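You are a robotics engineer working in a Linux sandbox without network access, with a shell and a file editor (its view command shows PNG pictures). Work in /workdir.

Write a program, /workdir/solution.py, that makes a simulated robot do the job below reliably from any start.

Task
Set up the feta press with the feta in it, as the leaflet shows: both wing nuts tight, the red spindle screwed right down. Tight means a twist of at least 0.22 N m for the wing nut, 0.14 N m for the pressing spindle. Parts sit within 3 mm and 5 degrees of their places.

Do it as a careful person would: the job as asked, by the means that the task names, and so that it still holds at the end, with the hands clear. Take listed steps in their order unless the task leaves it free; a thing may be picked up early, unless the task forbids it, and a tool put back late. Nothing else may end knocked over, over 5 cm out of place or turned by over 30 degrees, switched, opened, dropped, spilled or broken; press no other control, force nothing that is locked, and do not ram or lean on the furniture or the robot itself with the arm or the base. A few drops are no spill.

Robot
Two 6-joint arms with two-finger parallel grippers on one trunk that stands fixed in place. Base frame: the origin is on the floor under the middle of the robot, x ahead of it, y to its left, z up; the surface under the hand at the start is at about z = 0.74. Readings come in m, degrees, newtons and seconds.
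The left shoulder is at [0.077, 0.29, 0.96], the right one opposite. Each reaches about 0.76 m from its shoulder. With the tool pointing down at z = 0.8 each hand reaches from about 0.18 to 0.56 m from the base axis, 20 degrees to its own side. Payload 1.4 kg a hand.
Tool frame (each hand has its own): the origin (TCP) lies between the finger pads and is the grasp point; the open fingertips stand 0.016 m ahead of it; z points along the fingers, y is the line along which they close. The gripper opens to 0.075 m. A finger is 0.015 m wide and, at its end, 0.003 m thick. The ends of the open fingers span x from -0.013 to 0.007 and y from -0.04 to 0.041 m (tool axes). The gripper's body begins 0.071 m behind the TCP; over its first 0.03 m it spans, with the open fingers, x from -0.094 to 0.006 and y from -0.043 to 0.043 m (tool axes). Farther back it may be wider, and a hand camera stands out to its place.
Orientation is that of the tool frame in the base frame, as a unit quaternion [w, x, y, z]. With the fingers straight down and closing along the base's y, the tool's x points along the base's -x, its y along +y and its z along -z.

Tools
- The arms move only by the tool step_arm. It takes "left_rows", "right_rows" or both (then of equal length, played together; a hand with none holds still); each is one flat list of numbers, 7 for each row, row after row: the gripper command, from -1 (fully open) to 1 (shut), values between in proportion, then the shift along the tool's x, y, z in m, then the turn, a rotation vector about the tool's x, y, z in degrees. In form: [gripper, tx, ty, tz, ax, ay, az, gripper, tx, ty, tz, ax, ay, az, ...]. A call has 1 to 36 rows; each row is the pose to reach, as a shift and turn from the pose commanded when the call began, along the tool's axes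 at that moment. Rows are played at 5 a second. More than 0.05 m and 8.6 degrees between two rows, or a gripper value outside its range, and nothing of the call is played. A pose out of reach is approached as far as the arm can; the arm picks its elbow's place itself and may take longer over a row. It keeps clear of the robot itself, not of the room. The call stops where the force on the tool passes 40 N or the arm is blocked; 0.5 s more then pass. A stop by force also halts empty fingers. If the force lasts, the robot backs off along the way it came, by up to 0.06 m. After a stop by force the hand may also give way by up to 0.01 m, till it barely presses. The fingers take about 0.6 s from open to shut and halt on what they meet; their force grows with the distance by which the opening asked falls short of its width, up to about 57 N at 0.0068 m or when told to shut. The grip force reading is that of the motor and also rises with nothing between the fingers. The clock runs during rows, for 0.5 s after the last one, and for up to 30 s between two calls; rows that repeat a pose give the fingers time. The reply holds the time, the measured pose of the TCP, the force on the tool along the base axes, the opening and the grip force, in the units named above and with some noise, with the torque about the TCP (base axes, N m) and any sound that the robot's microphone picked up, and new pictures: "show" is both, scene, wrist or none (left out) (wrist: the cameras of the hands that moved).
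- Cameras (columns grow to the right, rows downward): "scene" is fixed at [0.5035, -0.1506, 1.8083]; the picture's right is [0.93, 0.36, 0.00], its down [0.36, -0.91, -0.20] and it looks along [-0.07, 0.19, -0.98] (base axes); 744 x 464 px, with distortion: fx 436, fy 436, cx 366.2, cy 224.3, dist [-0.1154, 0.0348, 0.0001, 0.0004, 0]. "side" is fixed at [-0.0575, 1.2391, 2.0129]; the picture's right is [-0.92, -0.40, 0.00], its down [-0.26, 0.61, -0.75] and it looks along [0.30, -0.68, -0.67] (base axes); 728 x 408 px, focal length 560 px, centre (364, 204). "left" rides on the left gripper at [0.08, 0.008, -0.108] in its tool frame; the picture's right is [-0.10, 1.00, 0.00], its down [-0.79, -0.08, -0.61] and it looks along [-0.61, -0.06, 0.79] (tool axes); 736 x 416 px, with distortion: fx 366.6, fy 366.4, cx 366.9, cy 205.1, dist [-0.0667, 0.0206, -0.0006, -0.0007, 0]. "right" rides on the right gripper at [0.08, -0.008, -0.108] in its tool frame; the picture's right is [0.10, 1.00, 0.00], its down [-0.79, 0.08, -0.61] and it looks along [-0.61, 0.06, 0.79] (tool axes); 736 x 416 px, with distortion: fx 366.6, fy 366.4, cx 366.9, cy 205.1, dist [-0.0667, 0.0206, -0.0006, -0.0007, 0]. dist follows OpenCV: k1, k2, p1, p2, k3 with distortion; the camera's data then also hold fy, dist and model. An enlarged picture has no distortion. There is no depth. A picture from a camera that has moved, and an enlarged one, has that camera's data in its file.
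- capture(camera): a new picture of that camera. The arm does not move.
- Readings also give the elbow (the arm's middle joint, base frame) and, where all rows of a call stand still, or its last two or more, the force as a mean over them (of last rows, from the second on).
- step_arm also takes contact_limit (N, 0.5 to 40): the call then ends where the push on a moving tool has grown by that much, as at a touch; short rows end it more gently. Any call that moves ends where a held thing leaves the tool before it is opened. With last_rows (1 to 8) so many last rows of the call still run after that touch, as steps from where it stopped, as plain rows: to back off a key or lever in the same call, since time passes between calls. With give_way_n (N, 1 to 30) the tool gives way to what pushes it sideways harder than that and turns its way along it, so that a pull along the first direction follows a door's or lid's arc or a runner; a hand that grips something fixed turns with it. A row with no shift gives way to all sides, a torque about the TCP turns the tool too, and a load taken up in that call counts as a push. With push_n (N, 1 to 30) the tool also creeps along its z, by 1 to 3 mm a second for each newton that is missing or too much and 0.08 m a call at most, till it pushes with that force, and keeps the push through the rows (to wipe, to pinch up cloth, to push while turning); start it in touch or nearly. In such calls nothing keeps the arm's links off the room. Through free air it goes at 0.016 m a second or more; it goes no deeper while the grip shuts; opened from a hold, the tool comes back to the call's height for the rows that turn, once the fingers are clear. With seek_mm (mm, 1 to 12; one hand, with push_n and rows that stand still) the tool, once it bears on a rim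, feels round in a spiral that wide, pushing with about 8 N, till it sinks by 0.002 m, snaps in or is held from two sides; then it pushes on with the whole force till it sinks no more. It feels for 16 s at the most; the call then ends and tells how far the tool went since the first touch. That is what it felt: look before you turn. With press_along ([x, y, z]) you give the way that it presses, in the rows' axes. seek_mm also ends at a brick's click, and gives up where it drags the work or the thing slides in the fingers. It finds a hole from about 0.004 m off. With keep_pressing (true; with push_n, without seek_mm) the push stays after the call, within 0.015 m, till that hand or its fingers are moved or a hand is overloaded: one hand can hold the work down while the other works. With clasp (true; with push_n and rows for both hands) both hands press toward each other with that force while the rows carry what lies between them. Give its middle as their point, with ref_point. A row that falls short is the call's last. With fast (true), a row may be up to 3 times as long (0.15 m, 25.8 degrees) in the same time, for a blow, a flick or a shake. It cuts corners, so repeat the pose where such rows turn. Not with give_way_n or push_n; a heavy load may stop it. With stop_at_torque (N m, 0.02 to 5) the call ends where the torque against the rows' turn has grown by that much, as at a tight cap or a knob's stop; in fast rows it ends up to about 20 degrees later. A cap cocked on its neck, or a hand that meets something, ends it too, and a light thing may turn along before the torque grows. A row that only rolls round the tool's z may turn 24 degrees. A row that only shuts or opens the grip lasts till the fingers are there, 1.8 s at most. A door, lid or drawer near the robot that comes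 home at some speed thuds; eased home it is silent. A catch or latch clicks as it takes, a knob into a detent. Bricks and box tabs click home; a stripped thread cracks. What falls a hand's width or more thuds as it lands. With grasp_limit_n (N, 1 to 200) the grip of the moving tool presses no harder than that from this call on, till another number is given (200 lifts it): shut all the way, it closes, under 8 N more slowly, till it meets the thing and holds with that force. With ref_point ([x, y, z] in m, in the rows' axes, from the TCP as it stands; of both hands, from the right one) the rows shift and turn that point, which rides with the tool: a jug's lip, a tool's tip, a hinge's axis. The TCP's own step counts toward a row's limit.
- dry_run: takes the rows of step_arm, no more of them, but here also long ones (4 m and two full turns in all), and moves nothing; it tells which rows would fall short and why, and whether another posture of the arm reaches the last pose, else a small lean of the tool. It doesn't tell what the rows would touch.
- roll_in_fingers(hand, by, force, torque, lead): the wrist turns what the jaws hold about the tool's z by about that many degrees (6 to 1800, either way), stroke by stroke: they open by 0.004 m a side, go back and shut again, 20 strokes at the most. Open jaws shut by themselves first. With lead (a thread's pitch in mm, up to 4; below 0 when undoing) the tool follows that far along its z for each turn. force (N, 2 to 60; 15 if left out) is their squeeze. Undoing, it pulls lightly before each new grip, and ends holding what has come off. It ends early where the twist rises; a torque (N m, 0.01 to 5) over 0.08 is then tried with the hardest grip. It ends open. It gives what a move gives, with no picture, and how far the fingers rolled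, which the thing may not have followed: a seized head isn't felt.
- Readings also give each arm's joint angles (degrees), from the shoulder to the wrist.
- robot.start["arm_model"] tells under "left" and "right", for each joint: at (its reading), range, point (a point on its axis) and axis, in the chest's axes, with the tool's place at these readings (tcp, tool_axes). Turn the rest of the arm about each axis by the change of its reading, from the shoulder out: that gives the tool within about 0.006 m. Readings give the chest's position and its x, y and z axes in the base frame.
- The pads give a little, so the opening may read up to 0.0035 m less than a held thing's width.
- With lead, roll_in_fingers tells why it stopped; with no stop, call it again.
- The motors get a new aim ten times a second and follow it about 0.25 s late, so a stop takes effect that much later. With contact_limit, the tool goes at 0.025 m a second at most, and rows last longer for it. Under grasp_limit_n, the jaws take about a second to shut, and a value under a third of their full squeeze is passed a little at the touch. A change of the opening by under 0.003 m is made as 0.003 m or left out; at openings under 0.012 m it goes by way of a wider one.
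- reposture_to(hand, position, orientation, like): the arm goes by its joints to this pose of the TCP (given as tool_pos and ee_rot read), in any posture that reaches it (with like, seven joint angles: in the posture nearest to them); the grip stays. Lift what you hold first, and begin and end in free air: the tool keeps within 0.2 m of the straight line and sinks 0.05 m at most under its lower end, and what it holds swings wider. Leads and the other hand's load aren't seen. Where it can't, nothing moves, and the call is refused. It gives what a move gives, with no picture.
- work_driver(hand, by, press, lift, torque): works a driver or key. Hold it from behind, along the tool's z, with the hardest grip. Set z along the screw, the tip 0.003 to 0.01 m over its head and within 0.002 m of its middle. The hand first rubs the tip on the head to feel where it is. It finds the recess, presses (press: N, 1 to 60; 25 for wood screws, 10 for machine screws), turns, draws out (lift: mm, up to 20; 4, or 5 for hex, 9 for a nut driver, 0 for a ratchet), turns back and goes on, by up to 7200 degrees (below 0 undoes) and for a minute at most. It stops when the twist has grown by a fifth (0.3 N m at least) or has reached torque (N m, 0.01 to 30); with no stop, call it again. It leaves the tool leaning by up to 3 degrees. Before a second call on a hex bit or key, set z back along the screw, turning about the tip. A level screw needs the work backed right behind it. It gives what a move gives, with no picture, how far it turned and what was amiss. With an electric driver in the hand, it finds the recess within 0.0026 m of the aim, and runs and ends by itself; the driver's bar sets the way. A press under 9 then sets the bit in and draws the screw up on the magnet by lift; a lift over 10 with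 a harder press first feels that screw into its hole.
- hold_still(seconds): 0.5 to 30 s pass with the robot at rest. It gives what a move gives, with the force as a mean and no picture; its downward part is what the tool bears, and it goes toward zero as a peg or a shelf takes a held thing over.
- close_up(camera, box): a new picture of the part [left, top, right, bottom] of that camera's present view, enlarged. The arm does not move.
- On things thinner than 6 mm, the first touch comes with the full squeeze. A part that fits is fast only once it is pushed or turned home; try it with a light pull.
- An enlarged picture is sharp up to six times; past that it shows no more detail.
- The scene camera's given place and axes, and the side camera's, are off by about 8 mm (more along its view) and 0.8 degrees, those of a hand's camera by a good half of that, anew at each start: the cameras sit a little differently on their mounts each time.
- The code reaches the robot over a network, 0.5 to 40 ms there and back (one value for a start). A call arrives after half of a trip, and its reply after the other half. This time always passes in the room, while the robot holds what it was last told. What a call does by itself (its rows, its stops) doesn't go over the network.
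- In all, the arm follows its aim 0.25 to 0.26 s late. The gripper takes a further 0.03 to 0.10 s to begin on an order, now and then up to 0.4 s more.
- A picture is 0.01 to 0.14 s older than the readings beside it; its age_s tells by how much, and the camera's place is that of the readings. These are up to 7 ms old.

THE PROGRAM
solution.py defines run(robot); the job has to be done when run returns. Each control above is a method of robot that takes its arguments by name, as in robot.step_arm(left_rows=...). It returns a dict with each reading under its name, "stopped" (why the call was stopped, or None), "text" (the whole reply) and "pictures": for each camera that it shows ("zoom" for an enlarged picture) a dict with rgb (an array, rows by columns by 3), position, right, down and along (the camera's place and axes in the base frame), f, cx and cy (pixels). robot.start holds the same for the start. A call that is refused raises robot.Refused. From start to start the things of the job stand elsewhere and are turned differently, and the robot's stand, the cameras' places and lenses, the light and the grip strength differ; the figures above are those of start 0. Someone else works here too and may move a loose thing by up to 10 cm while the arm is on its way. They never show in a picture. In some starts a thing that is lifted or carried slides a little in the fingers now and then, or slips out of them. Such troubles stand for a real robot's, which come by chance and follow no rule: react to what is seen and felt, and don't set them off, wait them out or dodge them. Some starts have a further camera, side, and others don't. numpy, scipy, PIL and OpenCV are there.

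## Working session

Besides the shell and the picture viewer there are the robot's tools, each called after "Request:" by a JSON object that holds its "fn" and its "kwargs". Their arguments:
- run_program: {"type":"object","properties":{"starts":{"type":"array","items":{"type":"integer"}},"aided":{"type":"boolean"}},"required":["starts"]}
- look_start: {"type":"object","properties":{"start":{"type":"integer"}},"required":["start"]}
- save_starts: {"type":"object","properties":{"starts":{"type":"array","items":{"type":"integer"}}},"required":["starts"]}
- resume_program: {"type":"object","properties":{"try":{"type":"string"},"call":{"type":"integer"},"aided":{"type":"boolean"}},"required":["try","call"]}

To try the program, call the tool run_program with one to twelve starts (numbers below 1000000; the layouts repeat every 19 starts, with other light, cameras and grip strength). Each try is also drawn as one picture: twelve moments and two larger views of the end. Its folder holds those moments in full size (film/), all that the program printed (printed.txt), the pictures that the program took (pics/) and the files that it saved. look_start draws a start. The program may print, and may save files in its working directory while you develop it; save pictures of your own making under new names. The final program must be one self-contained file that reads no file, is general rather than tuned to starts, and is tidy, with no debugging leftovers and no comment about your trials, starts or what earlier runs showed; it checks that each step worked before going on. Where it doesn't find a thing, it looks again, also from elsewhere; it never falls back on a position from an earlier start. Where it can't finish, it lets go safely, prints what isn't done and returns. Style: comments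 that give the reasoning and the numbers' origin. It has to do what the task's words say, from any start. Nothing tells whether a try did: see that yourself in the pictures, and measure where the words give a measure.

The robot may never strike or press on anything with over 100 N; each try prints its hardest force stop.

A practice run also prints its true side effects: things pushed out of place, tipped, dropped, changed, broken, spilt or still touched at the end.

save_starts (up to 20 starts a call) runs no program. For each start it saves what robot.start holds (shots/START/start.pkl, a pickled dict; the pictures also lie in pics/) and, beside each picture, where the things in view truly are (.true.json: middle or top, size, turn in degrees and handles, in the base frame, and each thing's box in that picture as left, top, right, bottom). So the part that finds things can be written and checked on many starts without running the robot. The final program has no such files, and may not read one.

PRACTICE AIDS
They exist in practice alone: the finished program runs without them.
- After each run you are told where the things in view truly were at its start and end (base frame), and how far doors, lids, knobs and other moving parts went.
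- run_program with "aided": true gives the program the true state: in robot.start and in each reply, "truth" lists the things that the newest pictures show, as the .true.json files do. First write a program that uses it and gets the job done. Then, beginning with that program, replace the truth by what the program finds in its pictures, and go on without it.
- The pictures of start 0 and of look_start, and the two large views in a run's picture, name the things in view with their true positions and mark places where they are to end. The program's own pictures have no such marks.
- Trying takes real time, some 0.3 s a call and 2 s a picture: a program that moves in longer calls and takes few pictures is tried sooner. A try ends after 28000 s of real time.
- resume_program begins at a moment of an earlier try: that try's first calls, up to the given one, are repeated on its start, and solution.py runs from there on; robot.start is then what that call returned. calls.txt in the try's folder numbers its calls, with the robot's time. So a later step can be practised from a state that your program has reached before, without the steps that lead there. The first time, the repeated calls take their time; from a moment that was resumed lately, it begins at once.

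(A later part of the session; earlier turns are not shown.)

```bash
cd /workdir; cat dev/src/p85*.py dev/src/p90*.py dev/src/p60*.py
```

```text
# --------------------------------------------------------------------------------------
# Screwing
# --------------------------------------------------------------------------------------
class Thread:
    """In mm: pitch; the height on the base at which the part meets its thread, and at which it is down;
    the height and width of the pinch on it. first, period: the turns (degrees) of the fingers round it
    at which they fit. torque: where to stop (N m). slant: the most that the tool may lean as it is set on."""

    def __init__(self, pitch, mouth, home, pinch, width, first, period, torque, slant):
        self.pitch, self.mouth, self.home, self.width = np.array([pitch, mouth, home, width]) * MM
        self.torque, self.slant = torque, slant
        # The wrist lies 44 mm beside the fingers. Leaning towards the camera brings it over the thread, which saves reach.
        turns = [rot(Z, yaw) @ DOWN @ rot(Y, -lean) for yaw in range(first, first + 360, period) for lean in (0, 8, 16)]
        self.grasps = np.array([pose(pinch * MM * Z - 11 * MM * R[:, 2], R) for R in turns])


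# The torques are half as much again as asked for, and short of the 0.55 N m that turn the whole press.
# A nut's hub creeps in the pads till a wing bears on a finger, 16 degrees on; half of that is given ahead.
THREADS = {"nut": Thread(1.25, 134, 124.8, 9.5, 17, -8, 180, 0.33, 35), "spindle": Thread(4, 124.8, 104, 56, 42.3, 0, 60, 0.22, 62)}
CLEAR_OF_WINGS = 0.06  # the opening for turning back round a nut (42 mm) or the knob (47 mm)
NOTCH = 6  # degrees a row; the torque stop acts 0.25 s late, by when this adds 0.1 N m


def screwed(centre, degrees, sink=0.0):
    """A clockwise turn, as seen from above, about the vertical through centre."""
    return pose(centre - sink * Z, rot(Z, -degrees)) @ pose(-centre)


def arcs(arm, centre, tools, margin=4):
    """By how many degrees the arm can screw on from each tool pose; below zero, it can't get there."""
    free = leeway(arm.aims(np.array([screwed(centre, NOTCH * k) @ tools for k in range(35)]))) > margin
    return NOTCH * (np.cumprod(free, 0).sum(0) - 1)


class Fitter(Hauler):
    def turn(self, arm, centre, T, angles, pitch=0.0, **options):
        """Leads the tool through T, screwed on by each of the angles."""
        readings = [forward(arm.hand, arm.aim(screwed(centre, a, pitch * a / 360) @ T))[0] for a in angles]
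        return self.play(arm, readings + readings[-1:], **options)

    def stroke(self, arm, thing, side, **options):
        """Screws the held part on as far as the arm goes, and lets go of it. Tells whether it has met the torque."""
        world, thread = self.world, THREADS[thing.kind]
        centre = apply(world.base.T, np.array([side * ROD_X, 0, thread.mouth]))
        angles = np.arange(NOTCH, max(arcs(arm, centre, arm.T[None], margin=0)[0], NOTCH) + 1, NOTCH)
        clear = Relief(world).gripper_lack(np.array([screwed(centre, a) @ arm.T for a in angles]), CLEAR_OF_WINGS) < MARGINS[0]
        stopped = self.turn(arm, centre, arm.T, angles[:max(np.cumprod(clear).sum(), 1)], thread.pitch, **options)
        on_base = inv(world.base.T) @ thing.T
        world.reset(thing, world.base.T @ pose((side * ROD_X, 0, on_base[2, 3]), rot(Z, yaw_of(on_base))), spread((0.2, 0.2, 1), (0.3, 0.3, 4)), world.base)
        world.loosen(world.base, NUDGED)
        arm.held = None
        self.jaws(arm, CLEAR_OF_WINGS)
        return "torque" in (stopped or "")

    def start_thread(self, thing, side):
        """Sets the part on its thread and gives it a first turn under a light push."""
        thread, relief = THREADS[thing.kind], Relief(self.world, [thing])

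        def suits(arm, seat, grasps):
            arc = np.zeros(len(grasps))
            upright = -grasps[:, 2, 2] > np.cos(thread.slant * DEG)
            arc[upright] = arcs(arm, seat.T[:3, 3], seat.T @ grasps[upright])
            for a in (35, 70):
                k = np.flatnonzero(arc >= 70)
                arc[k] *= relief.gripper_lack(screwed(seat.T[:3, 3], a) @ seat.T @ grasps[k], CLEAR_OF_WINGS) < 0
            return np.where(arc >= 70, (np.maximum(180 - arc, 0) / 90) ** 2, np.inf)

        seats = [Seat(self.world.base, pose((side * ROD_X, 0, thread.mouth), rot(Z, yaw)), suits=suits) for yaw in range(0, 360, 15)]
        arm, seat = self.fetch(thing, seats)
        for aside in ASIDES:
            self.line_up(arm, seat, HOVER, aside)
            self.lower(arm, misfit(thing, seat)[1] + 11 * MM, 4)
            if misfit(thing, seat)[1] < -1.3 * MM:  # the thread's tapered start takes it in by 2.5 mm
                break
            self.move(arm, moved(arm.T, up=HOVER))
        else:
            raise Trouble(f"the {thing.kind} doesn't find its thread")
        self.world.tie(thing, self.world.base, seat.T, spread((1, 1, 1000), 90))
        self.stroke(arm, thing, side, push_n=3)
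        self.move(arm, moved(arm.T, back=BACK_OFF))

    def next_grip(self, thing, busy):
        """The arm and grasp that allow the longest stroke; the busy arm and an upright tool are preferred."""
        thread = THREADS[thing.kind]
        tools = thing.T @ thread.grasps
        clear = Relief(self.world, [thing]).gripper_lack(tools, CLEAR_OF_WINGS) < MARGINS[0]
        arc = np.array([arcs(arm, thing.T[:3, 3], tools) for arm in self.arms]) * clear
        worth = np.minimum(arc, 190) - 500 * (1 + thread.grasps[:, 2, 2]) + 60 * np.array([[arm is busy] for arm in self.arms])
        arm, k = np.unravel_index(np.where(arc >= 2 * NOTCH, worth, -np.inf).argmax(), arc.shape)
        if arc[arm, k] < 2 * NOTCH:
            raise Trouble(f"the {thing.kind} is out of reach for turning")
        return self.arms[arm], thread.grasps[k]

    def screw_down(self, thing, side):
        """Turns the part stroke by stroke, till it has met the torque in two strokes running."""
        thread, busy, stops = THREADS[thing.kind], None, 0
        for _ in range(int((thread.mouth - thread.home) / thread.pitch * 3) + 8):
            arm, grasp = self.next_grip(thing, busy)
            if arm is busy:
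                T = thing.T @ grasp
                back = wrap(yaw_of(T[:, 1:]) - yaw_of(arm.T[:, 1:]) - 100) + 100
                self.turn(arm, thing.T[:3, 3], T, np.linspace(back, 0, int(abs(back) / 15) + 2), fast=True)
                self.find_in_place(arm, thing)
                self.steer(arm, thing.T @ grasp)
            else:
                if busy:
                    self.move(busy, moved(busy.T, back=BACK_OFF))
                self.approach(arm, thing, grasp, CLEAR_OF_WINGS - WIDE)
            busy, height = arm, thing.local[2, 3]
            self.grip(arm, thing, thread.width, 60)
            self.world.attach(thing, arm, STILL)
            push = {"push_n": 3} if height > thread.mouth - 4.5 * MM else {}  # the thread may not have caught yet
            stops = stops + 1 if self.stroke(arm, thing, side, stop_at_torque=thread.torque, **push) else 0
            if stops == 2:
                break
        self.move(arm, moved(arm.T, back=BACK_OFF))
        self.find_in_place(arm, thing)
        high = thing.local[2, 3] - thread.home
        if stops < 2 or high > 2.5 * MM:
            raise Trouble(f"the {thing.kind} is {high / MM:.0f} mm from down and {'stuck' if stops else 'not tight'}")

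    def find_in_place(self, arm, thing):
        """Measures a part on its thread, which may not have followed the fingers all the way."""
        picture = self.snap(arm)
        self.check_press(picture, arm.camera, thing)
        if not self.look_at(arm, thing, STILL, SCREWED, picture=picture):
            raise Lost(thing, "isn't on its thread")


# --------------------------------------------------------------------------------------
# The job
# --------------------------------------------------------------------------------------
# In the leaflet's order. For each kind, in mm: what guides it, its height on that, how far above that
# its guides begin, from how high it may be let go, and how far off the base's middle it may end.
STACK = {"tray": ("base", 25, 5.7, 2, 2.3), "drain": ("base", 28, 14.6, 5, 2), "mould": ("base", 34, 21.5, 2, 2),
         "feta": ("mould", 0, 55, 32, 4), "plate": ("mould", 40.3, 14.7, 2, 3), "tube": ("base", 25, 109, 10, 3), "bar": ("base", 111, 23, 3, 3)}


STEPS_OF_LEAFLET = [("tray", 0), ("drain", 0), ("mould", 0), ("feta", 0), ("plate", 0), ("tube", 1), ("tube", -1), ("bar", 0),
                    ("nut", 1), ("nut", -1), ("spindle", 0)]  # with the side, for what goes on a rod


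class Job(Fitter):
    def __init__(self, robot):
        super().__init__(robot)
        self.undone, self.loose = list(STEPS_OF_LEAFLET), []

    def seats_for(self, thing, side):
        guide, *sizes = STACK[thing.kind]
        height, entry, fall, within = np.array(sizes) * MM
        return [Seat(self.world.all(guide)[0], pose((side * ROD_X, 0, height), rot(Z, yaw)), entry, fall, within)
                for yaw in range(0, 360, 30 if side else 180)]

    def stack(self, thing, side):
        seats = self.seats_for(thing, side)
        if not (thing.parent is self.world.base and any(sits(thing, seat) for seat in seats)):
            arm, seat = self.fetch(thing, seats)
            self.insert(arm, seat)
            self.release(arm, seat)
            if not sits(thing, seat):
                aside, above, turn = misfit(thing, seat)
                raise Trouble(f"the {thing.kind} sits {aside / MM:.1f} mm aside, {above / MM:.1f} mm high and {turn:.1f} degrees askew")

    def mount(self, thing, side):
        if thing not in self.world.things:
            self.find_again(thing)
        self.bring_within_reach()
        if thing.kind in STACK:
            return self.stack(thing, side)
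        if not on_thread(thing):
            self.start_thread(thing, side)
        self.screw_down(thing, side)

    def find_on_press(self, thing):
        """Looks from two sides whether the thing is about where it was believed to be on the press."""
        arm = min((arm for arm in self.arms if not arm.held), key=lambda arm: np.linalg.norm(HIP[arm.hand] - self.world.base.T[:3, 3]))
        if thing.parent is not self.world.base:
            self.world.attach(thing, self.world.base, STILL)
        return any(self.look_at(arm, thing, spread(1, 2), spread(8, 10), picture=self.look_over_press(arm, roll)) for roll in (-60, 60))

    def recover(self, trouble, again):
        """again: whether the last try has failed too; then a load is put down, to be taken anew."""
        lost = getattr(trouble, "thing", None)
        near_press = lost in self.loose and np.linalg.norm(gap(lost.T, self.world.base.T)[:2]) < 0.13 and lost in self.world.things
        for arm in self.arms:
            if arm.held and (arm.held is lost or again):
                self.shed(arm)
        if isinstance(trouble, Blocked):
            self.take_stock()
        if lost and not (near_press and self.find_on_press(lost)):
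            self.find_again(lost)

    def persist(self, step, *arguments, tries=8):
        """Runs a step till it works, putting right between the tries what can be put right."""
        trouble = None
        for k in range(tries):
            try:
                if trouble:
                    self.recover(trouble, k % 3 == 0)
                return step(*arguments)
            except Trouble as error:
                trouble = error
        raise trouble

    def prepare(self):
        self.loose = [thing for thing in self.persist(self.survey, tries=2) if thing is not self.world.base]
        for arm in self.arms:
            self.persist(self.calibrate, arm)

    def assemble(self):
        while self.undone:
            kind, side = self.undone[0]
            thing = max((t for t in self.loose if t.kind == kind), key=lambda t: t in self.world.things)
            self.persist(self.mount, thing, side)
            self.loose.remove(thing)
            self.undone.pop(0)

    def stand_clear(self):
        for arm in self.arms:
            if arm.held:
                self.shed(arm)
        for arm in self.arms:
            self.park(arm)


def run(robot):
    job = Job(robot)
    try:
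        job.prepare()
        job.assemble()
        print("The press is set up.")
    except Trouble as trouble:
        print(f"Stopped, since {trouble}. Not done: {', '.join(kind for kind, _ in job.undone)}.")
    try:
        job.persist(job.stand_clear, tries=3)
    except Trouble as trouble:
        print(f"The hands may not be clear, since {trouble}.")


# --------------------------------------------------------------------------------------
# Room for the gripper: a map of heights, widened by three margins
# --------------------------------------------------------------------------------------
MARGINS = np.array([1.5, 4.5, 9]) * MM  # for fingertips, fingers and everything farther back


def probes_of(shape, spacing):
    """Points that leave no wider gap on the surface, so that no rod can pass between them."""
    points = np.vstack([shape.points, shape.cloud])
    kept, away = [], np.full(len(points), np.inf)
    while away.max() > spacing:
        kept.append(away.argmax())
        away = np.minimum(away, np.linalg.norm(points - points[kept[-1]], axis=1))
    return points[kept]


FINGER_PROBES, PALM_PROBES = np.vstack([FINGERS[1].points[FINGERS[1].points[:, 2] > 0], probes_of(FINGERS[1], 7.5 * MM)]), probes_of(PALM, 11 * MM)
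PROBES = np.vstack([FINGER_PROBES, FINGER_PROBES * [1, -1, 1], PALM_PROBES]).astype("f4")
PROBE_SIDE = np.repeat([1, -1, 0], [len(FINGER_PROBES), len(FINGER_PROBES), len(PALM_PROBES)]).astype("f4")
PROBE_LEVEL = np.digitize(-PROBES[:, 2], [5 * MM, 35 * MM])
# The robot's own shoulder beam, arm bases and mast.
TRUNK = Shape([(block((-76, 168), (-440, 440), (810, 852)), "black"), (cylinder(50, 850, 1500), "black")] +
              [(cylinder(65, 850, 1000, (60, y)), "black") for y in (-300, 300)], step=200)


class Relief:
    CORNER, CELL, CELLS = np.array([-0.05, -0.7]), 1.5 * MM, (700, 1000)

    def __init__(self, world, without=()):
        self.height = np.full(self.CELLS, TABLE, "f4")
        self.add(TRUNK, np.eye(4))
        for thing in world.things:
            if thing not in without and not isinstance(thing.parent, Arm):
                self.add(thing.shape, thing.T)
        discs = [cv2.getStructuringElement(cv2.MORPH_ELLIPSE, (2 * round(m / self.CELL) + 1,) * 2) for m in MARGINS]
        self.widened = np.array([cv2.dilate(self.height, disc) + m for disc, m in zip(discs, MARGINS)], "f4")

    def add(self, shape, T):
        for corners, planes in zip(shape.corners, shape.planes):
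            corners, normals = apply(T, corners), planes[:, :3] @ T[:3, :3].T
            cells = (corners[:, :2] - self.CORNER) / self.CELL
            low, high = np.clip([cells.min(0), cells.max(0) + 2], 0, self.CELLS).astype(int)
            if (high > low).all():
                inside = np.zeros(high - low, "u1")
                cv2.fillConvexPoly(inside, cv2.convexHull(np.round((cells - low)[:, ::-1] * 16).astype("i4")), 1, shift=4)
                x, y = (self.CORNER[k] + self.CELL * np.arange(low[k], high[k]) for k in (0, 1))
                top = np.full(high - low, corners[:, 2].max())
                for n, d in zip(normals, planes[:, 3] - normals @ T[:3, 3]):
                    if n[2] > 0.3:
                        top = np.minimum(top, -(d + n[0] * x[:, None] + n[1] * y) / n[2])
                part = self.height[low[0]:high[0], low[1]:high[1]]
                part[:] = np.where(inside, np.maximum(part, top), part)

    def cells(self, points):
        at = np.clip(((points[..., :2] - self.CORNER.astype("f4")) / self.CELL + 0.5).astype("i4"), 0, np.array(self.CELLS, "i4") - 1)
        return at[..., 0] * self.CELLS[1] + at[..., 1]

    def lack(self, points, level):
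        """How far the points (last axis but one) would have to rise to be clear; below zero they are."""
        return (self.widened.take(self.cells(points) + level * self.height.size) - points[..., 2]).max(-1)

    def gripper_lack(self, tools, widths, level=PROBE_LEVEL):
        tools = tools.astype("f4")
        points = PROBES @ tools[:, :3, :3].transpose(0, 2, 1) + tools[:, None, :3, 3]
        points += (np.reshape(widths, (-1, 1)).astype("f4") / 2 * PROBE_SIDE)[..., None] * tools[:, None, :3, 1]
        return self.lack(points, level)


# --------------------------------------------------------------------------------------
# Grasps
# --------------------------------------------------------------------------------------
def around(step=15):
    return [rot(Z, a) @ X for a in range(0, 180, step)]


# For each kind: middle of the pinch (mm), closing axis, width (mm), how far the tips go past it (mm), cost.
PINCHES = {
    "base": [((x, 0, 45), axis, 8, 6, 0) for x in (-88, 88) for axis in around()],
    "tray": [((x, y, 12), Y, 2.6, 6, abs(x) / 50) for x in (-22, 0, 22) for y in (-46, 46)] +
            [((x, y, 12), X, 2.6, 6, 0.6 + abs(y) / 50) for x in (-68.6, 68.6) for y in (-24, 0, 24)],
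    "drain": [((x, y, z), X, 7.9, 6, abs(y) / 20 + (z > 18) * 0.4) for x in (-60.5, 60.5) for y in (-5, 0, 5) for z in (17, 21)] +
             [((x, 0, 20), Y, 28, 6, 0) for x in (-60, 60)],
    "mould": [((0, 0, 44), Y, 66, 8, 0)] + [((0, y, 46), Y, 3.5, 8, 0.4) for y in (-31.2, 31.2)] +
             [((x, y, 46), X, 3.5, 8, 0.8 + abs(y) / 50) for x in (-53.7, 53.7) for y in (-14, 0, 14)],
    "feta": [((0, 0, 33), Y, 55, 5, 0)],
    "plate": [((0, 0, 23), axis, 25.8, 6, 0) for axis in around()],
    "tube": [((0, 0, 75), axis, 17.8, 7, 0) for axis in around()],
    # Squeezed across its diagonal, the bar can be reached by a leaning tool, though it sits less firmly.
    "bar": [((x, 0, 9), rot(X, a) @ Y, 32 * np.cos(a * DEG) + 13.8 * np.sin(abs(a) * DEG), 6 + abs(a) / 8, abs(x) / 40 + abs(a) / 14)
            for x in (-28, -14, 0, 14, 28) for a in (-32, -24, -12, 0, 12, 24, 32)],
    # By its wing tips (aslant if it has rolled onto one of them), or by its hub.
    "nut": [((0, 0, 16.5), rot(Z, a) @ X, 41.6 - abs(a) / 18, 4, 0.2 + abs(a) / 40) for a in (-18, 0, 18)] + [((0, 0, 8), Y, 17, 5, 0)],
    "spindle": [((0, 0, 56), axis, 42.3, 7, 0) for axis in around(60) @ rot(Z, 30)] +
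               [((0, 0, 56), axis, 47, 7, 0.4) for axis in around(60)] + [((0, 0, 31), axis, 10.8, 7, 0.3) for axis in around(30)],
}
SQUEEZE = {"feta": 5, "base": 20, "bar": 60, "drain": 60}  # N; the feta would keep a dent from about 7 N on
WIDE, NARROW = 14 * MM, 7 * MM  # by how much the jaws stand open beyond the pinch
BACK_OFF, LIFT, HOVER = 40 * MM, 26 * MM, 7 * MM  # LIFT clears the pegs, cradles and holder
REGRIP = 1.5  # the cost of putting a thing down on the way; leaning the tool by 50 degrees costs 1


def opened(width, by):
    """Under 12 mm the jaws would go by way of a wider opening."""
    return np.clip(width + by, 12.5 * MM, OPEN)


def clears(tool, opening, cloud, margin):
    """Whether the fingers keep the margin from all points, and the palm 5 mm."""
    return all(part.depth(apply(inv(where), cloud)).max() < -(5 * MM if part is PALM else margin) for part, where in gripper(tool, min(opening, OPEN)))


@functools.cache
def grasps_of(kind):
    """Tool poses in a thing's frame, each pinch from all sides and either way round; their widths and costs."""
    rows, cloud = [], SHAPES[kind].cloud
    for at, axis, width, past, cost in PINCHES[kind]:
        for y, lean in itertools.product((axis, -np.asarray(axis)), np.arange(-105, 106, 7.5 if kind == "nut" else 15)):
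            z = rot(y, lean) @ unit(-Z + y * y[2])
            T = pose(np.array(at) * MM + (past - 16) * MM * z, np.c_[np.cross(y, z), y, z])
            if all(clears(T, width * MM + by, cloud, 0.8 * MM) for by in (NARROW / 2, WIDE)):
                rows.append((T, width * MM, cost))
    return [np.array(column) for column in zip(*rows)]


def moved(tools, up=0.0, back=0.0):
    tools = tools.copy()
    tools[..., :3, 3] -= back * tools[..., :3, 2]
    tools[..., 2, 3] += up
    return tools


def strain(arm, tools, rise):
    """The cost of working at these tool poses, of backing off from them and of rising by rise. A camera
    that looks far from straight down sees little of what lies under the fingers."""
    room = np.min([leeway(arm.aims(T)) for T in (tools, moved(tools, up=rise), moved(tools, back=BACK_OFF))], 0)
    lean, gaze = (np.arccos(np.clip(-tools[..., 2, :3] @ way, -1, 1)) / DEG for way in (Z, arm.camera.local[:3, 2]))
    return np.where(room > 0, np.maximum(1 - room / 12, 0) ** 2 * 1.5 + (lean / 50) ** 2 + (np.maximum(gaze - 45, 0) / 35) ** 2, np.inf)


def way_in(relief, tools, openings):
    """By how much the gripper would have to rise to come clear along its own axis to each pose."""
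    return np.max([relief.gripper_lack(moved(tools, back=back), openings) for back in (0, BACK_OFF / 2, BACK_OFF)], 0)


def take_costs(arm, relief, tools, widths, costs):
    """Adds to the costs that of taking hold at each tool pose."""
    costs = costs + strain(arm, tools, LIFT)
    k = np.flatnonzero(np.isfinite(costs))
    for by, allowed, extra in [(WIDE, 0, 0.7), (NARROW, 0, 2), (NARROW, MARGINS[0], np.inf)]:
        k = k[way_in(relief, tools[k], opened(widths[k], by)) > allowed]
        costs[k] += extra
    return costs


def put_costs(arm, relief, tools, widths, costs, seat, spare=MARGINS[0]):
    """Adds to the costs that of letting go at each tool pose, or as far above it as the seat allows."""
    arrivals = [leeway(arm.aims(leant(arm.hand, moved(tools, up=seat.clear), lean))) > 0 for lean in (0, 8, 16)]
    costs = costs + strain(arm, tools, seat.entry + 2 * HOVER) + np.select(arrivals, [0, 0.3, 1], np.inf)
    k = np.flatnonzero(np.isfinite(costs))
    lack = way_in(relief, tools[k], opened(widths[k], NARROW)).clip(0)
    costs[k] += np.where(lack <= seat.fall + spare, lack / 0.02 + 2 * (lack > seat.fall), np.inf)
    return costs


class Seat:
    """Where a thing is to be let go on another (None: in the room). entry: how far above that it meets
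    what guides it; fall: from how far above that it may be let go if the fingers lack room; within:
    how far off to the side it may end; suits: adds costs for the grasps that won't do; ends: where it
    comes to rest, if it is let go tipped."""

    def __init__(self, on, local, entry=0.0, fall=0.0, within=np.inf, suits=None, ends=None):
        self.on, self.local, self.entry, self.fall, self.within, self.suits = on, local, entry, fall, within, suits
        self.ends = local if ends is None else ends

    @property
    def T(self):
        return self.local if self.on is None else self.on.T @ self.local

    @property
    def clear(self):
        """How high above the seat a load arrives: on the press, over its rods, in case it has been moved."""
        return max(self.entry + 25 * MM, TABLE + ROD_TOP + 12 * MM - self.T[2, 3] if self.on else 0)


def free_seats(world, relief, kind, near, count):
    """Level places on and between the boards where the kind can be put down for a new grip; the
    nearer to the points near, the more of them. A nut rights itself from a tip of up to 44 degrees."""
    rng, shape = np.random.default_rng(), SHAPES[kind]
    boards = np.array([board.T[:2, 3] for board in world.all("green board", "white board")] or [near[0][:2]])
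    low, high = boards.min(0) - (0.17, 0.12), boards.max(0) + (0.17, 0.12)
    low[0] = max(low[0], world.edge + 0.03)
    ways = [(rest, 0) for rest, _ in RESTS[kind][:1]] + [(UPRIGHT, tip) for tip in ([-24, -12, 12, 24] if kind == "nut" else [])]
    seats = []
    for _ in range(40 * count):
        at = near[rng.integers(len(near))][:2] + rng.normal(size=2) * rng.uniform(0.04, 0.2)
        (rest, tip), turn = ways[rng.integers(len(ways))], rot(Z, rng.uniform(0, 360))
        points = np.r_[at, 0] + (shape.cloud - shape.middle) @ (turn @ rest).T
        heights = relief.height.take(relief.cells(np.vstack([points + 10 * MM * way for way in (X, -X, Y, -Y)])))
        if np.ptp(heights) < 2 * MM and heights[0] < TABLE + 1.5 * BOARD and ((points[:, :2] > low) & (points[:, :2] < high)).all():
            rests = pose(np.r_[at, heights.mean() - points[:, 2].min()] - turn @ rest @ shape.middle, turn @ rest)
            edge = pose(-np.sign(tip) * HUB * Y)
            frail = kind in ("feta", "tube") or (kind == "nut" and rest is UPRIGHT)  # would dent or topple
            fall = 2 if frail else 15 if kind == "bar" else 8  # mm; a slanting finger ends 12 mm below the bar
            seats.append(Seat(None, rests @ edge @ pose(R=rot(X, tip)) @ inv(edge), fall=fall * MM, ends=rests))
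            if len(seats) == count:
                break
    return seats


def next_leg(world, thing, seats, known=()):
    """The arm, grasp and seat of the first leg of the best way to bring a thing to one of the seats.
    Where one grip can't do it well, the way leads over one or two places on the table, new or known."""
    arms, (grasps, widths, own) = list(world.arms.values()), grasps_of(thing.kind)
    relief, holder = Relief(world, [thing]), thing.parent if thing.parent in arms else None
    if holder:
        grasps, widths, own = np.vstack([grasps, [inv(thing.local)]]), np.r_[widths, holder.width], np.r_[own, np.inf]

    def taking(T, among):
        return np.array([take_costs(arm, relief, T @ grasps, widths, np.where(ok, own, np.inf)) for arm, ok in zip(arms, among)])

    def putting(seat, among):
        return np.array([put_costs(arm, relief, seat.T @ grasps, widths, np.where(ok, 0.0, np.inf) + (seat.suits(arm, seat, grasps) if seat.suits else 0), seat)
                         for arm, ok in zip(arms, among)])

    every = np.ones((2, len(grasps)), bool)
    first, last = taking(thing.T, every & (not holder)), np.array([putting(seat, every) for seat in seats])
    if holder:
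        first[arms.index(holder), -1] = 0
    totals, stops = first + last, list(seats)
    for twice in (False, True):
        if totals.min() < (2 * REGRIP + 5 if twice else REGRIP + 1.5):
            break
        places = free_seats(world, relief, thing.kind, [thing.T[:3, 3], seats[0].T[:3, 3]], 300) + list(known)
        if not places:
            break
        down = np.array([putting(place, twice | np.isfinite(first)) for place in places]) + REGRIP
        up = np.array([taking(place.ends, twice | np.isfinite(last).any(0)) for place in places])
        onward = (up + last.min(0)).min((1, 2))
        if twice:
            onward = (up + (down + onward[:, None, None]).min(0)).min((1, 2))
        totals, stops = np.concatenate([totals, first + down + onward[:, None, None]]), stops + places
    if not np.isfinite(totals.min()):
        return None
    stop, arm, k = np.unravel_index(totals.argmin(), totals.shape)
    return arms[arm], grasps[k], widths[k], stops[stop]
```

```bash
cd /workdir; cat dev/src/p50*.py dev/src/p20*.py
```

```text
# --------------------------------------------------------------------------------------
# Finding things anywhere on the table
# --------------------------------------------------------------------------------------
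UPRIGHT, ON_SIDE, ON_END, UPSIDE_DOWN = np.eye(3), rot(X, 90), rot(Y, 90), rot(X, 180)
# How a thing may rest, likeliest first, each with the turn about the vertical after which it looks the same (0: any).
RESTS = {kind: [(UPRIGHT, 180)] for kind in SHAPES} | {
    "nut": [(ON_SIDE, 360), (UPRIGHT, 180)], "spindle": [(ON_SIDE, 360), (UPRIGHT, 60)], "tube": [(UPRIGHT, 0)], "holder": [(UPRIGHT, 0)]}
# The least share of its edges, and of its surface in its colour, for a fit to count as the thing.
CONVINCING = {"tray": (0.55, 0.0), "feta": (0.45, 0.6), "nut": (0.45, 0.45), "spindle": (0.38, 0.65),
              "white board": (0.3, 0.7), "leaflet": (0.3, 0.4)}
WORKPLACE = 0.15, 0.76, -0.5, 0.72  # x and y of all that the arms can reach on the table


def level(T, kind):
    """T, set straight into the nearest way of resting."""
    rest = max((rest for rest, _ in RESTS[kind]), key=lambda rest: rest[2] @ T[2, :3])
    R = Rotation.align_vectors([Z], [T[:3, :3] @ rest[2]])[0].as_matrix() @ T[:3, :3]
    return pose(apply(T, SHAPES[kind].middle) - R @ SHAPES[kind].middle, R)


def convincing(kind, fit, extra=0.0):
    support, tint = CONVINCING.get(kind, (0.5, 0.55))
    return fit.support >= support + extra and fit.tint >= tint


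def mosaic(shots):
    """Enlarged pictures of one camera, joined into one."""
    tiles = [Picture(shot) for shot in shots]
    f = tiles[0].f[0]
    corners = np.array([(np.array([0 * t.size, t.size]) - t.centre) * f / t.f for t in tiles])
    low = np.floor(corners.min((0, 1)))
    width, height = np.ceil(corners.max((0, 1)) - low).astype(int)
    total, weight = np.zeros((height, width, 3), "f4"), np.zeros((height, width), "f4")
    for t in tiles:
        M = np.c_[np.diag(f / t.f), -t.centre * f / t.f - low]
        fade = np.outer(*[np.minimum(np.arange(n), np.arange(n)[::-1]).clip(0, 40) for n in t.size[::-1]]).astype("f4")
        total += cv2.warpAffine(t.rgb * fade[..., None], M, (width, height))
        weight += cv2.warpAffine(fade, M, (width, height))
    rgb = np.where(weight[..., None] > 0, total / np.maximum(weight, 1e-6)[..., None], 150).astype("u1")
    return Picture(dict(shots[0], rgb=rgb, cx=0.5 - low[0], cy=0.5 - low[1]))


def find_edge(picture, C, before):
    """x of the table's front edge: the nearest line along y, short of x = before, that is darker on its near side."""
    xs, ys = np.arange(0.1, before, MM), np.arange(-0.35, 0.6, 4 * MM)
    points = np.stack(np.broadcast_arrays(xs[:, None], ys, TABLE), -1)
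    grey = cv2.remap(picture.fine, picture.project(apply(inv(C), points)).astype("f4"), None, cv2.INTER_LINEAR).mean(2)
    rise = cv2.dilate(grey[4:] - grey[:-4], np.ones((7, 1)))  # the camera's error may slant the line
    clear = np.clip(rise / 15, 0, 1).mean(1)
    found = np.flatnonzero(clear > max(0.75, clear.max() - 0.1))
    return xs[found[-1]] - 3 * MM if len(found) else None


def scan(world, picture, camera, kind, area, rests=None, height=None):
    """Fits of the kind, best first, with their middle in the area (x from, x to, y from, y to). They rest
    on the table or a board, or at the given height."""
    shape, C = SHAPES[kind], camera.T
    middle = np.array([np.mean(area[:2]), np.mean(area[2:]), TABLE])
    far = np.linalg.norm(C[:3, 3] - middle)
    stride = 2 ** int(np.clip(np.round(np.log2(min(shape.radius / 9, 7 * MM) * picture.f[0] / far)), 1, 4))
    step = stride * far / picture.f[0]
    places = np.stack(np.broadcast_arrays(np.arange(*area[:2], step)[:, None], np.arange(*area[2:], step), TABLE), -1).reshape(-1, 3)
    if kind not in ON_TABLE:
        places[:, 2] = height or world.ground(places) + (10 * MM if kind == "bar" else 0)
    places = places[picture.shows(apply(inv(C), places))]
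    if shape.colour not in PALE:  # only where its colour is
        u = np.round(picture.project(apply(inv(C), places + min(shape.middle[2], 0.02) * Z)) / stride).astype(int)
        tint = cv2.dilate(cv2.erode(picture.tint(shape.colour, stride), np.ones((2, 2))), np.ones((int(min(shape.radius, 0.04) / step) * 2 + 1,) * 2))
        places = places[tint[np.clip(u[:, 1], 0, len(tint) - 1), np.clip(u[:, 0], 0, tint.shape[1] - 1)] > 0.5]
    for other in world.things:
        if other.kind not in FLAT + ("holder",) and not kind.endswith("board"):
            at, corners = apply(inv(other.T), places), other.shape.points
            places = places[(np.abs(at - other.shape.middle) > np.ptp(corners, axis=0) / 2 + np.abs(other.T[2, :3]) * 0.03).any(1)]
    tiles = np.floor(places[:, :2] / (0.25 * far))
    trials = []
    for rest, period in rests or RESTS[kind]:
        laid = shape.points @ rest.T
        foot = np.r_[(laid.max(0) + laid.min(0))[:2] / 2, laid[:, 2].min()]
        turn = 2 * step / np.linalg.norm((laid - foot)[:, :2], axis=1).max() / DEG
        yaws = np.arange(-30, 30, turn) if kind == "leaflet" else np.linspace(0, period, int(period / turn) + 1, endpoint=False)
        for tile, yaw in itertools.product(np.unique(tiles, axis=0), yaws):
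            here = places[(tiles == tile).all(1)]
            T = pose(here.mean(0), rot(Z, yaw)) @ pose(-foot, rest)
            sight = Sight(picture, C, shape, T)
            if len(sight.edge) >= 20:
                nudges = np.c_[here - here.mean(0), 0 * here]
                nudges = nudges[np.argsort(-sight.rate(nudges, stride, 30))[:40]]
                trials += [(score, nudge(T, d)) for score, d in zip(sight.rate(nudges, stride), nudges)]
    trials.sort(key=lambda trial: -trial[0])
    chosen, fits = [], []
    for score, T in trials[:3000]:
        if len(chosen) == 10 or score < 0.6 * trials[0][0]:
            break
        if all(np.linalg.norm(apply(T, shape.middle) - apply(A, shape.middle)) > 3 * step or np.trace(A[:3, :3].T @ T[:3, :3]) < 2.6 for A in chosen):
            chosen.append(T)
    blockers = world.blockers(None, camera)
    for T in chosen:
        T, doubt = (T, 0) if height else world.settle(kind, T)
        cov = spread((step / MM, step / MM, 1), (1, 1, step / shape.radius / DEG)) + 2 * doubt
        fits.append(Fit(picture, C, shape, T, cov, blockers))
    return sorted(fits, key=lambda fit: -fit.score)


# --------------------------------------------------------------------------------------
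# The parts, in mm as measured from pictures. Origin: middle of the underside; x: the long side.
# --------------------------------------------------------------------------------------
TABLE = 0.74
BOARD = 12 * MM
ROD_X, ROD_TOP, HUB = 88 * MM, 134 * MM, 8.5 * MM


def base_shape():
    places = [(sx * x, sy * y) for x, y in [(75, 30), (45, 52.5)] for sx in (1, -1) for sy in (1, -1)]
    pins = [np.vstack([cylinder(3.8, 25, 27.2, at, n=16), ring(1.4, 30.7, at, 16)]) for at in places]
    rods = both_ways(cylinder(3.95, 25, 126, (88, 0))) + both_ways(cylinder(3.95, 126, 134, (88, 0)))
    return Shape([(soft_block(110, 62.5, 0, 25, 4), "wood")] + [(p, None) for p in rods + pins],
                 [ring(3.95, 25, at) for at in places + [(88, 0), (-88, 0)]], step=3.5)


def tray_shape():
    outer, inner = rect(69.7, 47.2, 0, 4.5), rect(67.6, 45.1, 0, 2.4)
    runs = [list(range(k, k + 5)) for k in range(0, 20, 5)] + [[k - 1, k] for k in range(0, 20, 5)]  # corners, then sides
    walls = [np.vstack([outer[run], inner[run]]) for run in runs]
    pieces = [np.vstack([outer, outer + 3 * Z])] + [np.vstack([w, w + 17.6 * Z]) for w in walls]
    return Shape([(p, "steel") for p in pieces], [rect(67, 44.5, 5.8, 2)])  # the floor's fillet gleams


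def drain_shape():
    rail = [[x, y, z] for x in (-35, 35) for y, z in [(34, 6), (34, 8.3), (37, 12.7), (39.8, 12.7), (39.8, 6)]]
    tab = [[x, y, z] for y in (-14, 14) for x, z in [(56.6, 6), (56.6, 19.5), (59.6, 27.5), (64.5, 27.5), (64.5, 6)]]
    pieces = [block((-65, 65), (-42.7, 42.7), (0, 6))] + both_ways(np.array(rail)) + both_ways(np.array(tab))
    return Shape([(p, "blue") for p in pieces], [rect(1.4, 24, 6, at=(x, 0)) for x in range(-45, 50, 10)])


def mould_shape():
    walls = both_ways(block((-55.5, 55.5), (29.5, 33), (0, 55))) + both_ways(block((52, 55.5), (-33, 33), (0, 55)))
    return Shape([(p, "yellow") for p in walls])


def nut_shape():
    wing = [[x, y, z] for y in (-1.8, 1.8) for x, z in [(7, 3), (11.7, 3), (20.8, 12.2), (20.8, 20.8), (15, 22.6), (7, 12.8)]]
    return Shape([(p, "brass") for p in [cylinder(8.5, 0, 13, n=32)] + both_ways(np.array(wing))], [ring(5.1, 13)], step=1.2)


def spindle_shape():
    knob = [cylinder(10, 40.6, 49.4), cylinder(18.3, 49.4, 63)] + [cylinder(6, 49.4, 63, p[:2], n=16) for p in ring(17.5, 0, n=6)]
    return Shape([(cylinder(5.4, 0, 40.6), None)] + [(p, "red") for p in knob], step=1.5)


SHAPES = {
    "base": base_shape(), "tray": tray_shape(), "drain": drain_shape(), "mould": mould_shape(),
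    "feta": Shape([(soft_block(50.1, 27.5, 0, 40.3, 4.6), "cream")]),
    "plate": Shape([(block((-50.8, 50.8), (-28.3, 28.3), (0, 7.7)), "wood"), (cylinder(12.9, 7.7, 29.5), "wood")], [ring(9.1, 29.5)], 2),
    "tube": Shape([(cylinder(8.9, 0, 86, n=32), "black")], [ring(4.8, 86)], 2),
    "bar": Shape([(block((-105, 105), (-16, 16), (0, 13.8)), "brown")],
                 [ring(4.7, 13.8, (88, 0)), ring(4.7, 13.8, (-88, 0)), ring(12.1, 13.8), ring(6.5, 13.8)], 2),
    "nut": nut_shape(), "spindle": spindle_shape(),
    "holder": Shape([(cylinder(11, 0, 22, n=32), "white")], [ring(6, 22)], 2),
    "green board": Shape([(block((-124.8, 124.8), (-164.8, 164.8), (0, 12)), "green")], step=7),
    "white board": Shape([(block((-124.8, 124.8), (-164.8, 164.8), (0, 12)), "white")], step=7),
    "leaflet": Shape([(np.array([[x, y, z] for y in (-210, 210) for x, z in [(-96, 0), (38, 265), (96, 0)]]), "white")], step=9),
    "cradle": Shape([(p, "white") for p in both_ways(block((43, 55), (-23, 23), (-10, 9)))], step=5),
    "peg": Shape([(cylinder(4.5, 0, 14, n=8), "white")]),
}
ON_TABLE = ("green board", "white board", "leaflet", "base")
FLAT = ("green board", "white board", "cradle", "peg")  # these hide nothing

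# A finger in the tool's axes, from its tip back: z, x of its two edges, y of its outer and inner face.
FINGER_SECTIONS = [(16, 5.3, -5.5, 2.6, 0), (10.7, 7.3, -10.4, 2.3, 0), (2, 7.2, -18.2, 3.7, 0), (-13.7, 7.5, -31.6, 6.35, 0.8),
                   (-26.6, 7.7, -43, 11.4, 1.5), (-45.1, 7.8, -61, 19.2, 2.9), (-56, 7.8, -100, 25, 2)]
OPEN = 0.075


def finger_pieces(side, width=0.0, bulk=0.0):
    """bulk: how much thicker than at its edge the finger is taken to be, as a share."""
    cuts = [np.array([[front, inner, z], [front, outer * (1 + bulk), z], [back, inner + 2 + bulk * outer, z], [back, inner, z]])
            for z, front, back, outer, inner in FINGER_SECTIONS]
    return [((np.vstack(pair) + width / 2 / MM * Y) * [1, side, 1], "black") for pair in zip(cuts, cuts[1:])]


def jaws_shape(width):
    """Both fingers as their own camera sees them: only their outlines stand out."""
    shape = Shape(finger_pieces(1, width)[:-1] + finger_pieces(-1, width)[:-1], step=1.5)
    shape.sharp[:] = False
    return shape


FINGERS = {side: Shape(finger_pieces(side, bulk=0.2), step=2) for side in (1, -1)}
PALM = Shape([(block((-103, 8), (-50, 50), (-86, -56)), "black"), (block((-30, 8), (-66, 66), (-75, -55)), "black"),
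              (cylinder(31, -215, -86, (-45, 0), n=12), "black"), (block((-20, 75), (-14, 14), (-133, -115)), "black"),
              (soft_block(19, 26, -143, -104, 12) + 88 * X, "black")], step=3)
RAIL = Shape([(block((-103, 8), (-66, 66), (-86, -55)), "black")], step=30)  # what of the palm its own camera sees


def gripper(T, width):
    """The gripper's shapes with their poses, for a tool pose and an opening."""
    return [(FINGERS[side], T @ pose(side * width / 2 * Y)) for side in (1, -1)] + [(PALM, T)]
```

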